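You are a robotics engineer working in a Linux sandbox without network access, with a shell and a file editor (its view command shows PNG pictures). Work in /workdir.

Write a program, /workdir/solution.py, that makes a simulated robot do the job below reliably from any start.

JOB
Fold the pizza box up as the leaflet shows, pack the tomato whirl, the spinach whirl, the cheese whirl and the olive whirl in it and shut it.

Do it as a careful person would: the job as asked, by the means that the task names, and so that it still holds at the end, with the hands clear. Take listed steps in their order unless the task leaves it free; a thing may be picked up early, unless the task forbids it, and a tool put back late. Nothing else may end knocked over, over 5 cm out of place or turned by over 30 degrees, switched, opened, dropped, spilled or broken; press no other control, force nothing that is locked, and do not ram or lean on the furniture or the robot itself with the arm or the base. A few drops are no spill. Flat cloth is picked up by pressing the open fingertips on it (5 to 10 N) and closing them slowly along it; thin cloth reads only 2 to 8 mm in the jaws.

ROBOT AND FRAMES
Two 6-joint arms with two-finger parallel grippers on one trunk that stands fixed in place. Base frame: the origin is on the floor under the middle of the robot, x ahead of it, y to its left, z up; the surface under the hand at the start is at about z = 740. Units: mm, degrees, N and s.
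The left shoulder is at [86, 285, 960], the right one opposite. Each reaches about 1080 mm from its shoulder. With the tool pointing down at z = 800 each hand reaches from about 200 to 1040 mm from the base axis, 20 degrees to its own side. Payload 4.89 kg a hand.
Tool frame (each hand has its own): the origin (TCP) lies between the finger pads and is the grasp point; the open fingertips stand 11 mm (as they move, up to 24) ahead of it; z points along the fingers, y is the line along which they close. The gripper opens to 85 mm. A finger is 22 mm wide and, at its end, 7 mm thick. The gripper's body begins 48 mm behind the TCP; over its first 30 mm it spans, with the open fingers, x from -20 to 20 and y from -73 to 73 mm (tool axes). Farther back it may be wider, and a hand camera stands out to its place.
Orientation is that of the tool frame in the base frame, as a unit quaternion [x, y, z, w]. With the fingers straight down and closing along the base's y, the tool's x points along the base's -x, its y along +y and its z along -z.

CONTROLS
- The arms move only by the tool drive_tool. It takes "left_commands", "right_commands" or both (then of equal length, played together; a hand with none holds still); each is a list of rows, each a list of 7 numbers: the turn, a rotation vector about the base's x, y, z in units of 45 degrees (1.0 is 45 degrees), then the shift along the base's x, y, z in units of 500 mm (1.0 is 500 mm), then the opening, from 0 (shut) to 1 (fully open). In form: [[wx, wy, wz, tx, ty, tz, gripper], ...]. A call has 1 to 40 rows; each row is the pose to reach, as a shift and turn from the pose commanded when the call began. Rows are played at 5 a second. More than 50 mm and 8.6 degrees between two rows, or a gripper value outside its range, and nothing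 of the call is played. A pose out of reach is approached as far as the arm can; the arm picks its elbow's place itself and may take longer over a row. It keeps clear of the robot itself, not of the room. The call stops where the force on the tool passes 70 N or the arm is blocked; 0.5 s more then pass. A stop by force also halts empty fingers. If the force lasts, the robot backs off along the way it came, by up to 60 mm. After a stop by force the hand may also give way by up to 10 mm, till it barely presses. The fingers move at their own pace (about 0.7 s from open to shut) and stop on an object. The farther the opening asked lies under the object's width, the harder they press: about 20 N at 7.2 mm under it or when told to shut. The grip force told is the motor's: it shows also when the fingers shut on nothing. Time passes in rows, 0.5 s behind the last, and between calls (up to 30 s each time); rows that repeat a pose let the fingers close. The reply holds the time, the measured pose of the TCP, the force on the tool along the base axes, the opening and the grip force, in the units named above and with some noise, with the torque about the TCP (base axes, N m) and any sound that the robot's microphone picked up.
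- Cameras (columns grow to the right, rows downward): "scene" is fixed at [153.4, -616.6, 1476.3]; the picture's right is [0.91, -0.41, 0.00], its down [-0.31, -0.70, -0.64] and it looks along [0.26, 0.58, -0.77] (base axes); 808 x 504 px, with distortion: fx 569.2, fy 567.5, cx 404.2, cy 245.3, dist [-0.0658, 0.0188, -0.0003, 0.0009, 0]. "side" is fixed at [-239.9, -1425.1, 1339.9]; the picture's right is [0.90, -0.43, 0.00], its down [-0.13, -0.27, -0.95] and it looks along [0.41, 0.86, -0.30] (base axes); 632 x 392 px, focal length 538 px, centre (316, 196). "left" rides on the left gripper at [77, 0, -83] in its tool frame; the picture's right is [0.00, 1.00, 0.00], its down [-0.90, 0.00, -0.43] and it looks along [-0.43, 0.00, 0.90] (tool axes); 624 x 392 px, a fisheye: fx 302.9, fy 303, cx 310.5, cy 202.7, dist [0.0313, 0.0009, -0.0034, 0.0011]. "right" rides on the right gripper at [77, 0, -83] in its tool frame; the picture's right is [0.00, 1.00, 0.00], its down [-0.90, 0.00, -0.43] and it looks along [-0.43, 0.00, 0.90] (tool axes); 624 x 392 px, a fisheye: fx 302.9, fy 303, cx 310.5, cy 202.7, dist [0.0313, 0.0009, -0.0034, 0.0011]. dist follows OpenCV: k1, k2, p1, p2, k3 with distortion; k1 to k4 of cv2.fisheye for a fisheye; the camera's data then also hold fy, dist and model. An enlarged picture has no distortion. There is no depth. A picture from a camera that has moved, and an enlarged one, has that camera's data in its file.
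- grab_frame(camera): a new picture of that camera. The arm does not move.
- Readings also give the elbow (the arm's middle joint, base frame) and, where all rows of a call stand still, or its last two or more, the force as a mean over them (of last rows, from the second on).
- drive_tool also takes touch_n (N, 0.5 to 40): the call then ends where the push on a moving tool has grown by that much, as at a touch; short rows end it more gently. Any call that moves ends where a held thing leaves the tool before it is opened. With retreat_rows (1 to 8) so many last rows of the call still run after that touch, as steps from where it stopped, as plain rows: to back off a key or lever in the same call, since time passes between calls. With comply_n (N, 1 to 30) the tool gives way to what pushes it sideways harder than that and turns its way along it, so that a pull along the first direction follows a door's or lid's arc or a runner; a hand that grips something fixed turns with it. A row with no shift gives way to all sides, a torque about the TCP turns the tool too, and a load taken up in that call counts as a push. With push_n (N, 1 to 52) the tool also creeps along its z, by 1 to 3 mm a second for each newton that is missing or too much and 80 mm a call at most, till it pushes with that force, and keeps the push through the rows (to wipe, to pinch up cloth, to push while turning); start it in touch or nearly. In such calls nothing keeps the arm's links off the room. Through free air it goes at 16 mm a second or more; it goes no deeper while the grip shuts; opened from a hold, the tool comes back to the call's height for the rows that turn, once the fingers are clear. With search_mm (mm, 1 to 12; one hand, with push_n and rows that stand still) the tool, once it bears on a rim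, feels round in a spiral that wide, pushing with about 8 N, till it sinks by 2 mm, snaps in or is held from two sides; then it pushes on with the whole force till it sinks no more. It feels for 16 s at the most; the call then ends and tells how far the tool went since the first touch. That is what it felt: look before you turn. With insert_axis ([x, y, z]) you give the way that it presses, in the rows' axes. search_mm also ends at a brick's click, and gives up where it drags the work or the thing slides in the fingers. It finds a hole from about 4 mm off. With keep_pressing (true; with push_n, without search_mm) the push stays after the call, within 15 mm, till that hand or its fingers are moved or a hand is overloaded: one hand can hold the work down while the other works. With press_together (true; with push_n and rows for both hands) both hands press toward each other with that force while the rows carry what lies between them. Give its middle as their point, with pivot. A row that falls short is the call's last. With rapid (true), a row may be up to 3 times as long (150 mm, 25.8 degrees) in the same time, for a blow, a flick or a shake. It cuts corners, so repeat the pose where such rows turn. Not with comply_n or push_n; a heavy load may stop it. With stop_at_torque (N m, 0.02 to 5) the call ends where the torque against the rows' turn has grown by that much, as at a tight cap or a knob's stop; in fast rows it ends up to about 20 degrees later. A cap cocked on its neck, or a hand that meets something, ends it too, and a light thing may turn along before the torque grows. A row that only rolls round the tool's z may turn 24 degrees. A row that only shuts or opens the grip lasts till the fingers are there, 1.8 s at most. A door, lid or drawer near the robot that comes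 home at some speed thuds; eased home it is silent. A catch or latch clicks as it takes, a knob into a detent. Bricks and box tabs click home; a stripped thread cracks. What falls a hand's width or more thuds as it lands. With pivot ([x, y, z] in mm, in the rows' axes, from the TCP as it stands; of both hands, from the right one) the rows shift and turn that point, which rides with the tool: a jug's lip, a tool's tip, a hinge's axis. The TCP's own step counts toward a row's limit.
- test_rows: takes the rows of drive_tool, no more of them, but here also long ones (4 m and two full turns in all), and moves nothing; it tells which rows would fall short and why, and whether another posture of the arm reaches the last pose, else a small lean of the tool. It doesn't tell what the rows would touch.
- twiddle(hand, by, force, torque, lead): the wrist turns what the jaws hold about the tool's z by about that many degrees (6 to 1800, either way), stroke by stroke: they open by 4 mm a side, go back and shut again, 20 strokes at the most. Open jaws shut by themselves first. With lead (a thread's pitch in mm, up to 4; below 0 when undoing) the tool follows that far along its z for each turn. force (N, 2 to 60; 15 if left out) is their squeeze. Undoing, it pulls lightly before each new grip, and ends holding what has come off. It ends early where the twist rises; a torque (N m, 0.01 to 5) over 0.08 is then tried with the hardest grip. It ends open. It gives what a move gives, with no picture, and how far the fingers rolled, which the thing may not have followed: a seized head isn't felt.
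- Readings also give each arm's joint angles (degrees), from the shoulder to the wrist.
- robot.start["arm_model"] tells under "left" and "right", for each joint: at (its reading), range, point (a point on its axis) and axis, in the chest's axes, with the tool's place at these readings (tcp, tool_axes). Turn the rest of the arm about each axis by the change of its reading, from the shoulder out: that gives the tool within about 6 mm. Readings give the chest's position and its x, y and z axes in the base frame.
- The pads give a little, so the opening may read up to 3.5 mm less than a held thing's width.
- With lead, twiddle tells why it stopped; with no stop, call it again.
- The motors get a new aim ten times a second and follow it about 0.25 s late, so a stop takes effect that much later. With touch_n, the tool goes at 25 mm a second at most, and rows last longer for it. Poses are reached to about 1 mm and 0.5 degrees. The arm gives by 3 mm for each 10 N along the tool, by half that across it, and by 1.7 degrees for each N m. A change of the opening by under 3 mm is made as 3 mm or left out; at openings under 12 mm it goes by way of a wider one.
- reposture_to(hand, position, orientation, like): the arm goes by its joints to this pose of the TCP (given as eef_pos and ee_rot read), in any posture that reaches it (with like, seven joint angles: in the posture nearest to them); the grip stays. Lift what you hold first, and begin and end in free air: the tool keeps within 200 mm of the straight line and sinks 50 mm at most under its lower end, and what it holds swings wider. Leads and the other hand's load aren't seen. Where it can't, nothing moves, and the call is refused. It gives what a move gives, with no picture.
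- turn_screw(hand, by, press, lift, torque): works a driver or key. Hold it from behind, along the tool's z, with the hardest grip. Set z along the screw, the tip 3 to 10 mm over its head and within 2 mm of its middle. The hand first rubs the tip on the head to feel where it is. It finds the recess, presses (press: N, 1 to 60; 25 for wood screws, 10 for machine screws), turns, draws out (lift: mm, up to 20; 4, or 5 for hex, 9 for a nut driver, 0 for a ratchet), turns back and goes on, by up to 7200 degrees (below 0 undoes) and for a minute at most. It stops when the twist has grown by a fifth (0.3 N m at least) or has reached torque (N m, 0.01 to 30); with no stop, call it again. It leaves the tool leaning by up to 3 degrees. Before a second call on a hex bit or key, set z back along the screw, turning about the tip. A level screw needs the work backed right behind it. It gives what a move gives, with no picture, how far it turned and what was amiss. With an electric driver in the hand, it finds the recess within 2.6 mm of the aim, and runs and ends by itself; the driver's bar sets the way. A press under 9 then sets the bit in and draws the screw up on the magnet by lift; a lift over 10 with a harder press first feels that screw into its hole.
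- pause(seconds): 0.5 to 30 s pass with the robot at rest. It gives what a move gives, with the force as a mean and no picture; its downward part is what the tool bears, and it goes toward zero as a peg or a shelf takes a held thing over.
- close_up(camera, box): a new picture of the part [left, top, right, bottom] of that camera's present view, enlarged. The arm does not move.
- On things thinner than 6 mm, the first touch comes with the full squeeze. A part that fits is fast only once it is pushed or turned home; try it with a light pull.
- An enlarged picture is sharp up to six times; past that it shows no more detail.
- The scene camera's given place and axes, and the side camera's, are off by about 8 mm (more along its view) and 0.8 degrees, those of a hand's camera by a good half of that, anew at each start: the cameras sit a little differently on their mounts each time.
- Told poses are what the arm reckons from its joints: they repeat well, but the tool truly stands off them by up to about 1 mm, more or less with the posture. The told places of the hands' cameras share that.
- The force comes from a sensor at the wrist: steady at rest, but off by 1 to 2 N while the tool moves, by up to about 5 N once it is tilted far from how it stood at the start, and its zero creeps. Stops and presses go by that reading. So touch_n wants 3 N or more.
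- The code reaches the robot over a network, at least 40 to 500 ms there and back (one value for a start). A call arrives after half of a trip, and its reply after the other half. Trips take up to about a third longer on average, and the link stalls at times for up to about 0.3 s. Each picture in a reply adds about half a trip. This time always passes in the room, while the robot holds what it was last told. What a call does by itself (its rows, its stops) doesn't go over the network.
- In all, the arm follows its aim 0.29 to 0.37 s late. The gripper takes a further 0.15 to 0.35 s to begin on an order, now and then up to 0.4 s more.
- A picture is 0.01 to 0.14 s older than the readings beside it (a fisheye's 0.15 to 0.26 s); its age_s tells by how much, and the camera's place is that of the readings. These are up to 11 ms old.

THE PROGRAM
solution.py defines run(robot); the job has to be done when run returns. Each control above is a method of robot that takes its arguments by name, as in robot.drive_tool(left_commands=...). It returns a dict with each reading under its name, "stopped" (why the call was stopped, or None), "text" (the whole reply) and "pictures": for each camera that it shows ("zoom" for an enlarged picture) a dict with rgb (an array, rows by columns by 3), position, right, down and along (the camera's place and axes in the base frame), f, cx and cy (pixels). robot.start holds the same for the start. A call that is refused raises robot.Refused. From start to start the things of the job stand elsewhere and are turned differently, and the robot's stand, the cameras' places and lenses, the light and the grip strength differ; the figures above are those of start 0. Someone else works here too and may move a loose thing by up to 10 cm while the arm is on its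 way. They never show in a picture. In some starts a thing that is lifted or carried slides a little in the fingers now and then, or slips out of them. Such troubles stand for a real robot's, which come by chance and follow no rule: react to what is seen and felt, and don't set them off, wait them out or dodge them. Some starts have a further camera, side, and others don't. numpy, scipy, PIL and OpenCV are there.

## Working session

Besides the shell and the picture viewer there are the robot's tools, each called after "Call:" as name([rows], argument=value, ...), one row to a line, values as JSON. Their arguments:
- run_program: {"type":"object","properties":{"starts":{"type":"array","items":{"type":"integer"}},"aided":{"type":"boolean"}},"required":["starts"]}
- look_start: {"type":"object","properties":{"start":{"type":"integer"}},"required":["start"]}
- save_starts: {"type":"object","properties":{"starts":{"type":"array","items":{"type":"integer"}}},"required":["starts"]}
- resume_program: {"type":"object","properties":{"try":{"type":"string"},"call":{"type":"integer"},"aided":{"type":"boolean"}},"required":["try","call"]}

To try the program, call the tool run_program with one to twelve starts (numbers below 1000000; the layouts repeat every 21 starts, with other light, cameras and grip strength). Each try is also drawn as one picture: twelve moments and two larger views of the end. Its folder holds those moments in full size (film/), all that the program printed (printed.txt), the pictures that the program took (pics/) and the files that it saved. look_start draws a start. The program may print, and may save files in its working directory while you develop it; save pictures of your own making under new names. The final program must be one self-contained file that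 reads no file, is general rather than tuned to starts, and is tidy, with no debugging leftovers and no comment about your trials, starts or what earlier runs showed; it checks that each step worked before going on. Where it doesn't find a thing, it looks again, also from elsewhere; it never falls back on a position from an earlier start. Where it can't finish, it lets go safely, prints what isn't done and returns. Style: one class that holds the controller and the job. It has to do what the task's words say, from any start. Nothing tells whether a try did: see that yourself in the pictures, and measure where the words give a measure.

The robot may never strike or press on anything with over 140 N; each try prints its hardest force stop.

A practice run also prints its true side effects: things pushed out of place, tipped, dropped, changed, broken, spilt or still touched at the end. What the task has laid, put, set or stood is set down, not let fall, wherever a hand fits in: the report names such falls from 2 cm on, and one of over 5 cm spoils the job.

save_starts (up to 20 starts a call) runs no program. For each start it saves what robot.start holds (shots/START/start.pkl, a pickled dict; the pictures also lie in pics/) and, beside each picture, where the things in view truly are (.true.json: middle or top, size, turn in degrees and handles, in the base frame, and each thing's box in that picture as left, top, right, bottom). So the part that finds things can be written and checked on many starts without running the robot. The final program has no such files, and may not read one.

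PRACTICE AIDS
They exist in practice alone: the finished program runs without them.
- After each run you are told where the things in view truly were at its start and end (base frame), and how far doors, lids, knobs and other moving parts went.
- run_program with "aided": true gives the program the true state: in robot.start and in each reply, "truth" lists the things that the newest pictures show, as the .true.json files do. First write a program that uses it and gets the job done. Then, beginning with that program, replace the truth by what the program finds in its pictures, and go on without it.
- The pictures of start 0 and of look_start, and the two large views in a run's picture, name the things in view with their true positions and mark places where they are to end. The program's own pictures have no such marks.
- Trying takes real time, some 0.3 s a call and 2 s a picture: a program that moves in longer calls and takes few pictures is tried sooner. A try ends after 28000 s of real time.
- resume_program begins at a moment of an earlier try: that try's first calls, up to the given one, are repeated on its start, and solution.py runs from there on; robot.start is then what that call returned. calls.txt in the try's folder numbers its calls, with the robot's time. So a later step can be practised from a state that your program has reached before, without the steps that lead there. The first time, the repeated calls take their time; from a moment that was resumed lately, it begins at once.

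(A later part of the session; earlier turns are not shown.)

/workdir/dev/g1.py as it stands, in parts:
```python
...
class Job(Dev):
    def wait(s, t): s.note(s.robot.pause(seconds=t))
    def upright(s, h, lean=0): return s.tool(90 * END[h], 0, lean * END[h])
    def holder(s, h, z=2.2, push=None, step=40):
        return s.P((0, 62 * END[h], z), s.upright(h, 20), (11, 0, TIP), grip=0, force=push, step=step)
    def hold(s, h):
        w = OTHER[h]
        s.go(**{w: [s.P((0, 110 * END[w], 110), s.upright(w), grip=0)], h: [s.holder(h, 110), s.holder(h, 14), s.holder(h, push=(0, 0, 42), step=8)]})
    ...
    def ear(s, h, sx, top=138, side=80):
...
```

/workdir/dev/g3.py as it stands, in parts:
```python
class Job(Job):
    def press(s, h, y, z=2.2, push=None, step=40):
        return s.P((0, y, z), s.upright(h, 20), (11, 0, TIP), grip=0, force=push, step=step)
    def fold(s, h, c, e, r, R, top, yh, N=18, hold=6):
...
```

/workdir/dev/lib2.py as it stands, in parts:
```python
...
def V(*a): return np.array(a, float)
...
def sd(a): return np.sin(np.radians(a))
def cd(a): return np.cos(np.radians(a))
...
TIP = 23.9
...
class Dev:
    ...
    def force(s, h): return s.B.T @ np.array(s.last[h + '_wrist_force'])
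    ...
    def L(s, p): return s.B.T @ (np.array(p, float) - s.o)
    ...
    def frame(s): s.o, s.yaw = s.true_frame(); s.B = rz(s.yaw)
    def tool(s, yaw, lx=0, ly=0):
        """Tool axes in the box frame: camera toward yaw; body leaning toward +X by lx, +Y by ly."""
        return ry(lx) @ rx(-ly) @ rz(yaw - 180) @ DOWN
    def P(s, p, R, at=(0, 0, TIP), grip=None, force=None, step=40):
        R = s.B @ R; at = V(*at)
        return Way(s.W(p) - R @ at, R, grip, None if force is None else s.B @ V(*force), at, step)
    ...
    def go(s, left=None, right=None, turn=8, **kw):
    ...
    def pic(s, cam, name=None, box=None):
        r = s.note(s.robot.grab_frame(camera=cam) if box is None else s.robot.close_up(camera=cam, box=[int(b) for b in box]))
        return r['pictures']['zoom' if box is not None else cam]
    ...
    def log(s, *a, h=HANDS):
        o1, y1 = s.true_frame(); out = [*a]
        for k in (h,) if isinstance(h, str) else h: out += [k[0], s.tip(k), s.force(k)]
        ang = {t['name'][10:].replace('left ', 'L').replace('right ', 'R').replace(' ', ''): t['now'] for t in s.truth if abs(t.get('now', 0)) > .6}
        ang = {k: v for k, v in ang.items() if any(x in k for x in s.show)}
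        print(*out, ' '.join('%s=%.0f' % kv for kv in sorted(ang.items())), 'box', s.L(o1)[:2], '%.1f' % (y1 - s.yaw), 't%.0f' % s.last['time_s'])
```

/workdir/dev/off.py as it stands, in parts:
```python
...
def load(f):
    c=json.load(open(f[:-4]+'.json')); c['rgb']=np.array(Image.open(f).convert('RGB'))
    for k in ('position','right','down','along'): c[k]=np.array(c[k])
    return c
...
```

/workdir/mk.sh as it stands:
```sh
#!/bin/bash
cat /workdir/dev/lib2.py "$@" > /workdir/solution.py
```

Call:
resume_program(try="026_start5", call=83, aided=true)

```text
start 5: the program ran to its end; ended at 367 s after 44 calls; force stops 0; side effects: none; picture: runs/034_start5/film.png
truly, at the start (base frame, mm): pizza box middle [621.0, -59.0, 741.0], turned 176.0 degrees; tomato whirl middle [577.0, 349.0, 761.0], turned 125.0 degrees; pizza box inside top [621.0, -61.0, 743.0], turned 176.0 degrees; spinach whirl middle [626.0, 279.0, 761.0], turned -165.0 degrees; cheese whirl middle [651.0, 401.0, 761.0], turned -95.0 degrees; olive whirl middle [700.0, 330.0, 761.0], turned -25.0 degrees; cooling board middle [638.0, 340.0, 745.0], turned 125.0 degrees; pizza box right side middle [516.0, -52.0, 741.0], turned to 0.0 degrees (shut 90.0, open 0.0); pizza box right back ear middle [509.0, -162.0, 741.0], turned to 0.0 degrees (shut 90.0, open 0.0); pizza box back wall middle [614.0, -170.0, 741.0], turned to -0.0 degrees (shut 90.0, open 0.0); pizza box right front ear middle [524.0, 60.0, 741.0], turned to -0.0 degrees (shut 90.0, open 0.0); pizza box front wall middle [629.0, 51.0, 741.0], turned to -0.0 degrees (shut 90.0, open 0.0); pizza box wall top middle [631.0, 78.0, 741.0], turned to -0.0 degrees (shut 90.0, open 0.0); pizza box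 left side middle [727.0, -67.0, 741.0], turned to 0.0 degrees (shut 90.0, open 0.0); pizza box inner wall middle [633.0, 105.0, 741.0], turned to 0.0 degrees (shut 90.0, open 0.0); pizza box left back ear middle [719.0, -177.0, 741.0], turned to 0.0 degrees (shut 90.0, open 0.0)
truly, at the end (base frame, mm): pizza box middle [619.0, -57.0, 741.0], turned 175.0 degrees; tomato whirl middle [577.0, 349.0, 761.0], turned 125.0 degrees; pizza box inside top [618.0, -59.0, 743.0], turned 175.0 degrees; spinach whirl middle [626.0, 279.0, 761.0], turned -165.0 degrees; cheese whirl middle [651.0, 401.0, 761.0], turned -95.0 degrees; olive whirl middle [700.0, 330.0, 761.0], turned -25.0 degrees; pizza box lid flap middle [614.0, -109.0, 926.0], turned to 101.7 degrees (shut 90.0, open 0.0); pizza box lid middle [611.0, -150.0, 857.0], turned to 55.6 degrees (shut 90.0, open 0.0); pizza box wall top middle [626.0, 26.0, 790.0], turned to 88.5 degrees (shut 90.0, open 0.0); pizza box left lid wing middle [686.0, -137.0, 855.0], turned to 98.9 degrees (shut 90.0, open 0.0); pizza box right lid wing middle [536.0, -125.0, 855.0], turned to 89.6 degrees (shut 90.0, open 0.0); pizza box front wall middle [626.0, 30.0, 766.0], turned to 89.4 degrees (shut 90.0, open 0.0); pizza box inner wall middle [625.0, 23.0, 766.0], turned to 90.6 degrees (shut 90.0, open 0.0); pizza box left side middle [699.0, -64.0, 766.0], turned to 91.5 degrees (shut 90.0, open 0.0); pizza box right side middle [537.0, -50.0, 766.0], turned to 89.5 degrees (shut 90.0, open 0.0); pizza box right back ear middle [557.0, -136.0, 766.0], turned to 88.2 degrees (shut 90.0, open 0.0)
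truly, parts that move: pizza box right side turns from 90 (shut) to 0 (open) degrees: 0 at the start, 0 to 89.5 on the way, 89.5 at the end; pizza box right back ear turns from 90 (shut) to 0 (open) degrees: 0 at the start, 0 to 153.3 on the way, 88.2 at the end; pizza box back wall turns from 90 (shut) to 0 (open) degrees: -0 at the start, -0.3 to 90.6 on the way, 51.2 at the end; pizza box right front ear turns from 90 (shut) to 0 (open) degrees: -0 at the start, -0 to -0 on the way, -0 at the end; pizza box front wall turns from 90 (shut) to 0 (open) degrees: -0 at the start, -0 to 89.4 on the way, 89.4 at the end; pizza box wall top turns from 90 (shut) to 0 (open) degrees: -0 at the start, -0 to 89.2 on the way, 88.5 at the end; pizza box left side turns from 90 (shut) to 0 (open) degrees: 0 at the start, 0 to 91.6 on the way, 91.5 at the end; pizza box inner wall turns from 90 (shut) to 0 (open) degrees: 0 at the start, 0 to 90.6 on the way, 90.6 at the end
81
ear r [-44.6 -64.    4.9] [ 0.4 -2.4  2.4] Lbackear=90 Llidwing=99 Lside=92 Rbackear=153 Rlidwing=94 Rside=89 box [0. 0.] 0.0 t286
free r [ -54.3 -112.7   99.1] [-0.6 -0.1 -0.7] Lbackear=90 Llidwing=99 Lside=92 Rbackear=90 Rlidwing=94 Rside=89 box [0. 0.] 0.0 t294
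pinch 2.9 25.5 r [ -76.5 -214.6   23.7] [-0.4 -0.9  0.5] Rlidwing=90 lidflap=102 box [0.1 0.1] 0.1 t300
arc r [ -77.  -187.8   84.7] [-1.3 -5.8 -2.5] Rlidwing=90 backwall=34 lid=-7 lidflap=102 box [0.1 0.1] 0.1 t302
arc r [ -77.1 -132.7  125. ] [-2.2 -7.   2. ] Rlidwing=90 backwall=65 lid=-8 lidflap=102 box [0.1 0.1] 0.1 t305
arc r [-76.9 -65.3 131.3] [-2.7 -5.5  2.9] Rlidwing=90 backwall=91 lid=-1 lidflap=102 box [0.1 0.1] 0.1 t307
free r [-146.5 -112.5  144. ] [-0.2 -0.3 -0.5] Rlidwing=90 backwall=39 lidflap=102 box [0.6 0.1] -0.0 t320
rest r [-146.5 -112.5  144. ] [-0.2 -0.3 -0.5] Llidwing=99 Rlidwing=90 backwall=39 lidflap=102 box [0.6 0.1] -0.0 t320
corner l [-0.  87.  50.7] [ 0.3 -1.3 15. ] r [   1.1 -235.4  106.9] [ 0.5 -1.5  0.6] Llidwing=99 Rlidwing=90 backwall=39 lidflap=102 box [-0.5  0.5] 0.2 t326
up r [  0.2 -88.  182. ] [-0.7 -1.  -0.6] Llidwing=99 Rlidwing=90 backwall=86 lid=6 lidflap=102 box [-0.5  0.3] 0.2 t331
shut 60 r [  0.3 -20.8 164.5] [ 0.1 -1.8  0.1] Llidwing=99 Rlidwing=90 backwall=90 lid=29 lidflap=102 box [-0.5  0.3] 0.2 t333
shut 45 r [ -0.1   6.1 144.1] [ 0.2 -1.9  0.4] Llidwing=99 Rlidwing=90 backwall=90 lid=44 lidflap=102 box [-0.5  0.3] 0.2 t335
shut 30 r [  0.5  27.3 117. ] [ 0.3 -1.3  0.7] Llidwing=99 Rlidwing=90 backwall=90 lid=59 lidflap=102 box [-0.4  0. ] -0.0 t337
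shut 20 r [ 0.  37.  96.3] [-0.1 -1.5  0.7] Llidwing=99 Rlidwing=90 backwall=90 lid=69 lidflap=102 box [-0.4  0. ] -0.0 t338
shut 10 r [-0.3 43.7 73.9] [-0.3 -1.2  0.3] Llidwing=99 Rlidwing=90 backwall=90 lid=80 lidflap=102 box [-0.4  0. ] -0.0 t340
shut 5 r [ 0.4 45.6 62.6] [-0.5 -1.1  0.3] Llidwing=99 Rlidwing=90 backwall=90 lid=84 lidflap=102 box [-0.4  0. ] -0.0 t342
shut 0 r [ 0.6 45.5 51.3] [ 0.1 -0.8  0.5] Llidwing=99 Rlidwing=90 backwall=90 lid=90 lidflap=102 box [-0.4  0. ] -0.0 t344
home r [-0.6 44.8 46.6] [-0.3 -0.8  1.1] Llidwing=99 Rlidwing=90 backwall=90 lid=92 lidflap=102 box [-0.4  0. ] -0.0 t345
free r [ -0.    0.4 199.8] [-0.7 -0.5 -0.8] Llidwing=99 Rlidwing=90 backwall=51 lid=56 lidflap=102 box [-0.4  0. ] -0.0 t354
end l [  0.9 127.6 154. ] [ 1.  -2.8 -1.1] r [  0.4   0.5 200.3] [-0.1 -0.6 -0.5] Llidwing=99 Rlidwing=90 backwall=51 lid=56 lidflap=102 box [-0.4  0. ] -0.0 t366
```

```bash
cd /workdir
python3 - <<'EOF'
import json,glob
for n in (0,3,5,8,12,17):
    f=(glob.glob(f'/workdir/shots/{n}/*scene*.true.json')+glob.glob(f'/workdir/shots/{n}/pics/*scene*.true.json'))[0]
    d=json.load(open(f)); d=d if isinstance(d,list) else d.get('things',d)
    print(n,[(t['name'][:4],t.get('size')) for t in d if 'whirl' in t['name']])
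EOF
cat > dev/g4.py <<'EOF'
class Job(Job):
    def corner(s, y=88, z=50.5, f=None, step=40): return s.P((0, y, z), s.tool(90, 0, 35), (0, 0, TIP), 0, f, step)
    def on_lid(s, b, l, d, depth):
        h = V(0, -86.5, 1.5) + 48 * V(0, -cd(b), sd(b)); a = b + l
        return h + d * V(0, -cd(a), sd(a)) + depth * V(0, sd(a), cd(a))
    def raise_lid(s, d=85, hold=4):
        def G(b, l, grip, up=0, out=0):
            return s.P(s.on_lid(b, l, d, 22 + up) + V(-77.2 - out, 0, 0), s.tool(-90, 0, -15 + (b + l) * .6), (0, 0, 14), grip, None, 15 if up == 0 else 40)
        s.go(right=[G(0, 0, 45, 80, 12), G(0, 0, 45, 25, 12), G(0, 0, 45, 0, 12)]); s.go(right=[G(0, 0, 20, 0, 6), G(0, 0, 0), G(0, 0, 0), G(0, 0, 0)]); s.log('pinch', s.last['right_opening'], s.last['right_grip_force'], h='right')
        s.go(right=[G(b, 0, 0) for b in range(10, 91, 10)]); s.log('up', h='right')
        s.wait(hold)
        s.go(right=[G(b, l, 0) for b, l in ((85, 15), (78, 30), (70, 45), (62, 60), (55, 75))]); s.log('bend', h='right')
        s.wait(hold)
        s.go(right=[G(b, l, 0) for b, l in ((53, 60), (52, 45))]); s.go(right=[G(52, 45, 20, 0, 6), G(52, 45, 45, 0, 12), G(52, 45, 45, 0, 12)])
        s.go(right=[G(52, 45, 45, 45, 12), G(52, 45, 0, 45, 70)]); s.log('free', h='right')
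    def pack(s, seq): return Dev.pack(s, seq)
    def whirl(s, name, spot, width):
        c = s.L(s.T[name + ' whirl']['centre']); R = s.tool(90)
        def Q(p, z, g, step=40): return s.P((p[0], p[1], z), R, (0, 0, 0), g, None, step)
        s.go(left=[Q(c, 130, 72), Q(c, 60, 72), Q(c, 34, 72, 10)]); s.go(left=[Q(c, 34, 60)] * 3)
        for g in width:
            s.go(left=[Q(c, 34, 60)] * 3 + [Q(c, 34, g)] * 4); print(name, g, s.last['left_opening'], s.last['left_grip_force'])
        s.wait(1); f0 = s.force('left')
        s.go(left=[Q(c, 45, None, 6), Q(c, 110, None)]); s.wait(1); print('weight', s.force('left') - f0, s.last['left_opening'], s.last['left_grip_force'])
        s.go(left=[Q(spot, 110, None), Q(spot, 45, None), Q(spot, 27, None, 6)]); s.log('down', h='left')
        s.go(left=[Q(spot, 27, 60)] * 3 + [Q(spot, 110, 60)])
def run(robot):
    d = s = Job(robot); d.pic('scene'); d.pic('left'); d.frame(); d.show = ['backear', 'side']
    s.hold('left'); s.ear('right', 1, 138, 89); s.ear('right', -1, 138, 89)
    d.show = ['wing', 'flap', 'lid', 'backwall']
    d.go(right=[d.P((0, -300, 150), d.upright('right'), grip=0)], left=[s.holder('left', 110), d.press('left', -170, 110)])
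    d.pic('right'); d.frame()
    d.go(left=[d.press('left', -170, 14), d.press('left', -170, push=(0, 0, 42), step=8)])
    d.fold('right', (77.2, -238), (1, 0), 39.3, d.upright('right'), 96, -170, hold=.5)
    d.fold('right', (-77.2, -238), (-1, 0), 39.3, d.upright('right'), 96, -170, hold=.5)
    d.fold('right', (0, -297.7), (0, -1), 39.3, d.tool(180), 153, -170)
    s.go(left=[s.press('left', -170, 110), s.holder('left', 110), s.holder('left', 14), s.holder('left', push=(0, 0, 42), step=8)], right=[s.P((0, -260, 130), s.upright('right'))]); s.pic('right'); s.frame()
    s.raise_lid(); s.go(left=[s.holder('left', 130)], right=[s.P((-150, -300, 260), s.upright('right'))]); s.pic('scene'); s.log('rest', h='right'); s.frame()
    s.whirl('tomato', (32, -31), (57, 55, 54, 53, 52))
    s.pic('scene')
EOF
sed -i 's/    def pack(s, seq): return Dev.pack(s, seq)\n//' dev/g4.py; ./mk.sh dev/g1.py dev/g3.py dev/g4.py
```

```text
0 [('toma', [54.0, 54.0, 23.0]), ('spin', [54.0, 54.0, 23.0]), ('chee', [54.0, 54.0, 23.0]), ('oliv', [54.0, 54.0, 23.0])]
3 [('toma', [54.0, 54.0, 23.0]), ('spin', [54.0, 54.0, 23.0]), ('chee', [54.0, 54.0, 23.0]), ('oliv', [54.0, 54.0, 23.0])]
5 [('toma', [54.0, 54.0, 23.0]), ('spin', [54.0, 54.0, 23.0]), ('chee', [54.0, 54.0, 23.0]), ('oliv', [54.0, 54.0, 23.0])]
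8 [('toma', [54.0, 54.0, 23.0]), ('spin', [54.0, 54.0, 23.0]), ('chee', [54.0, 54.0, 23.0]), ('oliv', [54.0, 54.0, 23.0])]
12 [('toma', [54.0, 54.0, 23.0]), ('spin', [54.0, 54.0, 23.0]), ('chee', [54.0, 54.0, 23.0]), ('oliv', [54.0, 54.0, 23.0])]
17 [('toma', [54.0, 54.0, 23.0]), ('spin', [54.0, 54.0, 23.0]), ('chee', [54.0, 54.0, 23.0]), ('oliv', [54.0, 54.0, 23.0])]
```

Call:
resume_program(try="025_start5", call=63, aided=true)

```text
start 5: the program ran to its end; ended at 317 s after 53 calls; force stops 0; side effects: none; picture: runs/035_start5/film.png
truly, at the start (base frame, mm): pizza box middle [621.0, -59.0, 741.0], turned 176.0 degrees; tomato whirl middle [577.0, 349.0, 761.0], turned 125.0 degrees; pizza box inside top [621.0, -61.0, 743.0], turned 176.0 degrees; spinach whirl middle [626.0, 279.0, 761.0], turned -165.0 degrees; cheese whirl middle [651.0, 401.0, 761.0], turned -95.0 degrees; olive whirl middle [700.0, 330.0, 761.0], turned -25.0 degrees; cooling board middle [638.0, 340.0, 745.0], turned 125.0 degrees; pizza box right side middle [516.0, -52.0, 741.0], turned to 0.0 degrees (shut 90.0, open 0.0); pizza box right back ear middle [509.0, -162.0, 741.0], turned to 0.0 degrees (shut 90.0, open 0.0); pizza box back wall middle [614.0, -170.0, 741.0], turned to -0.0 degrees (shut 90.0, open 0.0); pizza box right front ear middle [524.0, 60.0, 741.0], turned to -0.0 degrees (shut 90.0, open 0.0); pizza box front wall middle [629.0, 51.0, 741.0], turned to -0.0 degrees (shut 90.0, open 0.0); pizza box wall top middle [631.0, 78.0, 741.0], turned to -0.0 degrees (shut 90.0, open 0.0); pizza box left side middle [727.0, -67.0, 741.0], turned to 0.0 degrees (shut 90.0, open 0.0); pizza box inner wall middle [633.0, 105.0, 741.0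], turned to 0.0 degrees (shut 90.0, open 0.0); pizza box left back ear middle [719.0, -177.0, 741.0], turned to 0.0 degrees (shut 90.0, open 0.0)
truly, at the end (base frame, mm): pizza box middle [620.0, -49.0, 741.0], turned 174.0 degrees; tomato whirl middle [577.0, 349.0, 761.0], turned 125.0 degrees; pizza box inside top [620.0, -51.0, 743.0], turned 174.0 degrees; spinach whirl middle [626.0, 279.0, 761.0], turned -165.0 degrees; cheese whirl middle [651.0, 401.0, 761.0], turned -95.0 degrees; olive whirl middle [700.0, 330.0, 761.0], turned -25.0 degrees; pizza box left side middle [701.0, -59.0, 766.0], turned to 89.1 degrees (shut 90.0, open 0.0); pizza box left back ear middle [665.0, -140.0, 766.0], turned to 85.8 degrees (shut 90.0, open 0.0); pizza box back wall middle [608.0, -155.0, 755.0], turned to 34.4 degrees (shut 90.0, open 0.0); pizza box wall top middle [629.0, 34.0, 790.0], turned to 89.1 degrees (shut 90.0, open 0.0); pizza box right back ear middle [556.0, -127.0, 766.0], turned to 87.7 degrees (shut 90.0, open 0.0); pizza box inner wall middle [629.0, 30.0, 766.0], turned to 90.1 degrees (shut 90.0, open 0.0); pizza box right side middle [539.0, -40.0, 766.0], turned to 89.1 degrees (shut 90.0, open 0.0); pizza box front wall middle [630.0, 37.0, 766.0], turned to 89.4 degrees (shut 90.0, open 0.0); pizza box left lid wing middle [687.0, -247.0, 827.0], turned to 52.2 degrees (shut 90.0, open 0.0); pizza box lid middle [598.0, -243.0, 813.0], turned to -1.1 degrees (shut 90.0, open 0.0)
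truly, parts that move: pizza box right side turns from 90 (shut) to 0 (open) degrees: 0 at the start, 0 to 89.2 on the way, 89.1 at the end; pizza box right back ear turns from 90 (shut) to 0 (open) degrees: 0 at the start, 0 to 148.4 on the way, 87.7 at the end; pizza box back wall turns from 90 (shut) to 0 (open) degrees: -0 at the start, -0.3 to 90.5 on the way, 34.4 at the end; pizza box right front ear turns from 90 (shut) to 0 (open) degrees: -0 at the start, -0 to 89.6 on the way, 89.6 at the end; pizza box front wall turns from 90 (shut) to 0 (open) degrees: -0 at the start, -0 to 89.4 on the way, 89.4 at the end; pizza box wall top turns from 90 (shut) to 0 (open) degrees: -0 at the start, -0 to 89.4 on the way, 89.1 at the end; pizza box left side turns from 90 (shut) to 0 (open) degrees: 0 at the start, 0 to 89.2 on the way, 89.1 at the end; pizza box inner wall turns from 90 (shut) to 0 (open) degrees: 0 at the start, 0 to 90.1 on the way, 90.1 at the end
kear=81 Rside=89 box [0.5 3.5] 0.0 t182
ear r [-45.6 -65.7   5.5] [ 0.  -2.6  2.5] Lbackear=86 Lside=89 Rbackear=148 Rside=89 box [0.5 3.5] 0.0 t186
free r [ -55.6 -113.8   99.4] [-0.3 -0.4 -0.5] Lbackear=86 Lside=89 Rbackear=88 Rside=89 box [0.5 3.5] 0.0 t194
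arc l [  -2.  -168.6    2.5] [-9.3 -1.2 47.9] r [  81.8 -239.    35.3] [ 4.2 -1.1  2.3] Llidwing=85 box [0. 0.] 0.0 t209
over r [  74.5 -239.    35.8] [ 3.6 -0.9  4.6] Llidwing=96 box [0.3 0. ] -0.1 t212
free r [ 101.4 -238.5   90.6] [-0.4 -0.6 -0.7] Llidwing=52 box [0.3 0. ] -0.1 t216
arc l [  -1.9 -168.7    2.4] [ 3.7 -0.3 47.5] r [ -85.5 -238.7   39.2] [-6.7 -1.1  7.2] Llidwing=52 Rlidwing=77 box [0.3 0. ] -0.1 t224
over r [ -74.4 -238.7   35.7] [-4.5  0.2  3.7] Llidwing=52 Rlidwing=96 box [0.3 0. ] -0.1 t227
free r [-103.  -238.5   90.5] [-0.3 -0.4 -0.4] Llidwing=52 Rlidwing=52 box [0.3 0. ] -0.1 t231
arc l [  -1.8 -168.7    2.4] [-1.4  5.  47. ] r [  -0.9 -305.1   39.1] [ 1.3 -5.   9.3] Llidwing=52 Rlidwing=52 lidflap=79 box [0.4 0. ] 0.1 t240
over r [  -1.3 -269.3   17.1] [ 0.4 -1.   3. ] Llidwing=52 Rlidwing=52 lidflap=152 box [0.4 0. ] 0.1 t243
free r [  -1.4 -323.5   90.5] [-0.6 -0.3  0.2] Llidwing=52 Rlidwing=52 lidflap=88 box [ 0.8 -0.2] -0.2 t252
pinch 3.1 24.5 r [ -76.3 -220.1   25.3] [1.1 0.7 3.3] Rlidwing=89 lidflap=88 box [ 0.3 -0.1] 0.0 t263
up r [-77.8 -66.3 137.3] [ 0.3 -4.   5.8] Rlidwing=89 backwall=90 lid=-3 lidflap=88 box [0.  0.3] -0.3 t267
STOPPED stopped in row 3 (right hand): the arm was blocked (hand on the other arm); the commanded pose is now the measured one
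bend r [-76.7 -58.4 135.5] [-1.9 -1.7 -0.9] Rlidwing=90 backwall=90 lid=3 lidflap=88 box [0.6 1.2] -0.3 t273
  >> right hand out of reach, approached as far as the arm can: row 1 (row 1: the arm would meet the other arm; short by 14.0 mm and 4.0 degrees) the left forearm leant on something, up to 9 N
  >> the right wrist leant on something, up to 12 N
  >> right hand out of reach, approached as far as the arm can: row 1 (row 1: the arm would meet the other arm; short by 23.0 mm and 0.0 degrees)
free r [-89.3 -58.  135.8] [-0.2 -0.4 -0.7] Rlidwing=52 backwall=34 lid=-1 box [2.2 1.3] -2.0 t283
rest r [ -92.6 -319.6  280.8] [-0.2 -0.7 -0.5] Rlidwing=52 backwall=34 lidflap=88 box [2.2 1.3] -2.0 t285
tomato 57 56.9 0.1
tomato 55 54.8 0.1
tomato 54 53.5 0.2
tomato 53 52.8 0.1
tomato 52 51.6 0.1
weight [-0.8 -0.3 -0.5] 51.6 0.0
down l [ 36.2 -31.1  48.3] [ 0.  -0.9  0.4] Llidwing=52 backwall=34 lid=-1 box [0. 0.] 0.0 t314
```

```bash
cd /workdir; ls; ls dev; wc -l dev/*.py
```

```text
dev
last.sh
m.png
m_leaf.png
m_scene0.png
m_scene1.png
mk.sh
pics
r_a.png
r_b.png
r_c.png
runs
shots
solution.py
start0
e1.py
e2.py
e3.py
e4.py
e5.py
e6.py
f1.py
f2.py
f3.py
g1.py
g2.py
g3.py
g4.py
h1.py
h2.py
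h3.py
h4.py
h5.py
lib0.py
lib1.py
lib2.py
mont.py
off.py
t1.py
t2.py
t3.py
t4.py
t5.py
   21 dev/e1.py
   21 dev/e2.py
   31 dev/e3.py
   29 dev/e4.py
   25 dev/e5.py
   20 dev/e6.py
   32 dev/f1.py
   34 dev/f2.py
   34 dev/f3.py
   63 dev/g1.py
   18 dev/g2.py
   24 dev/g3.py
   40 dev/g4.py
   11 dev/h1.py
    4 dev/h2.py
   22 dev/h3.py
   31 dev/h4.py
   11 dev/h5.py
   91 dev/lib0.py
   70 dev/lib1.py
  146 dev/lib2.py
   14 dev/mont.py
   24 dev/off.py
   10 dev/t1.py
   13 dev/t2.py
   16 dev/t3.py
   38 dev/t4.py
   15 dev/t5.py
  908 total
```

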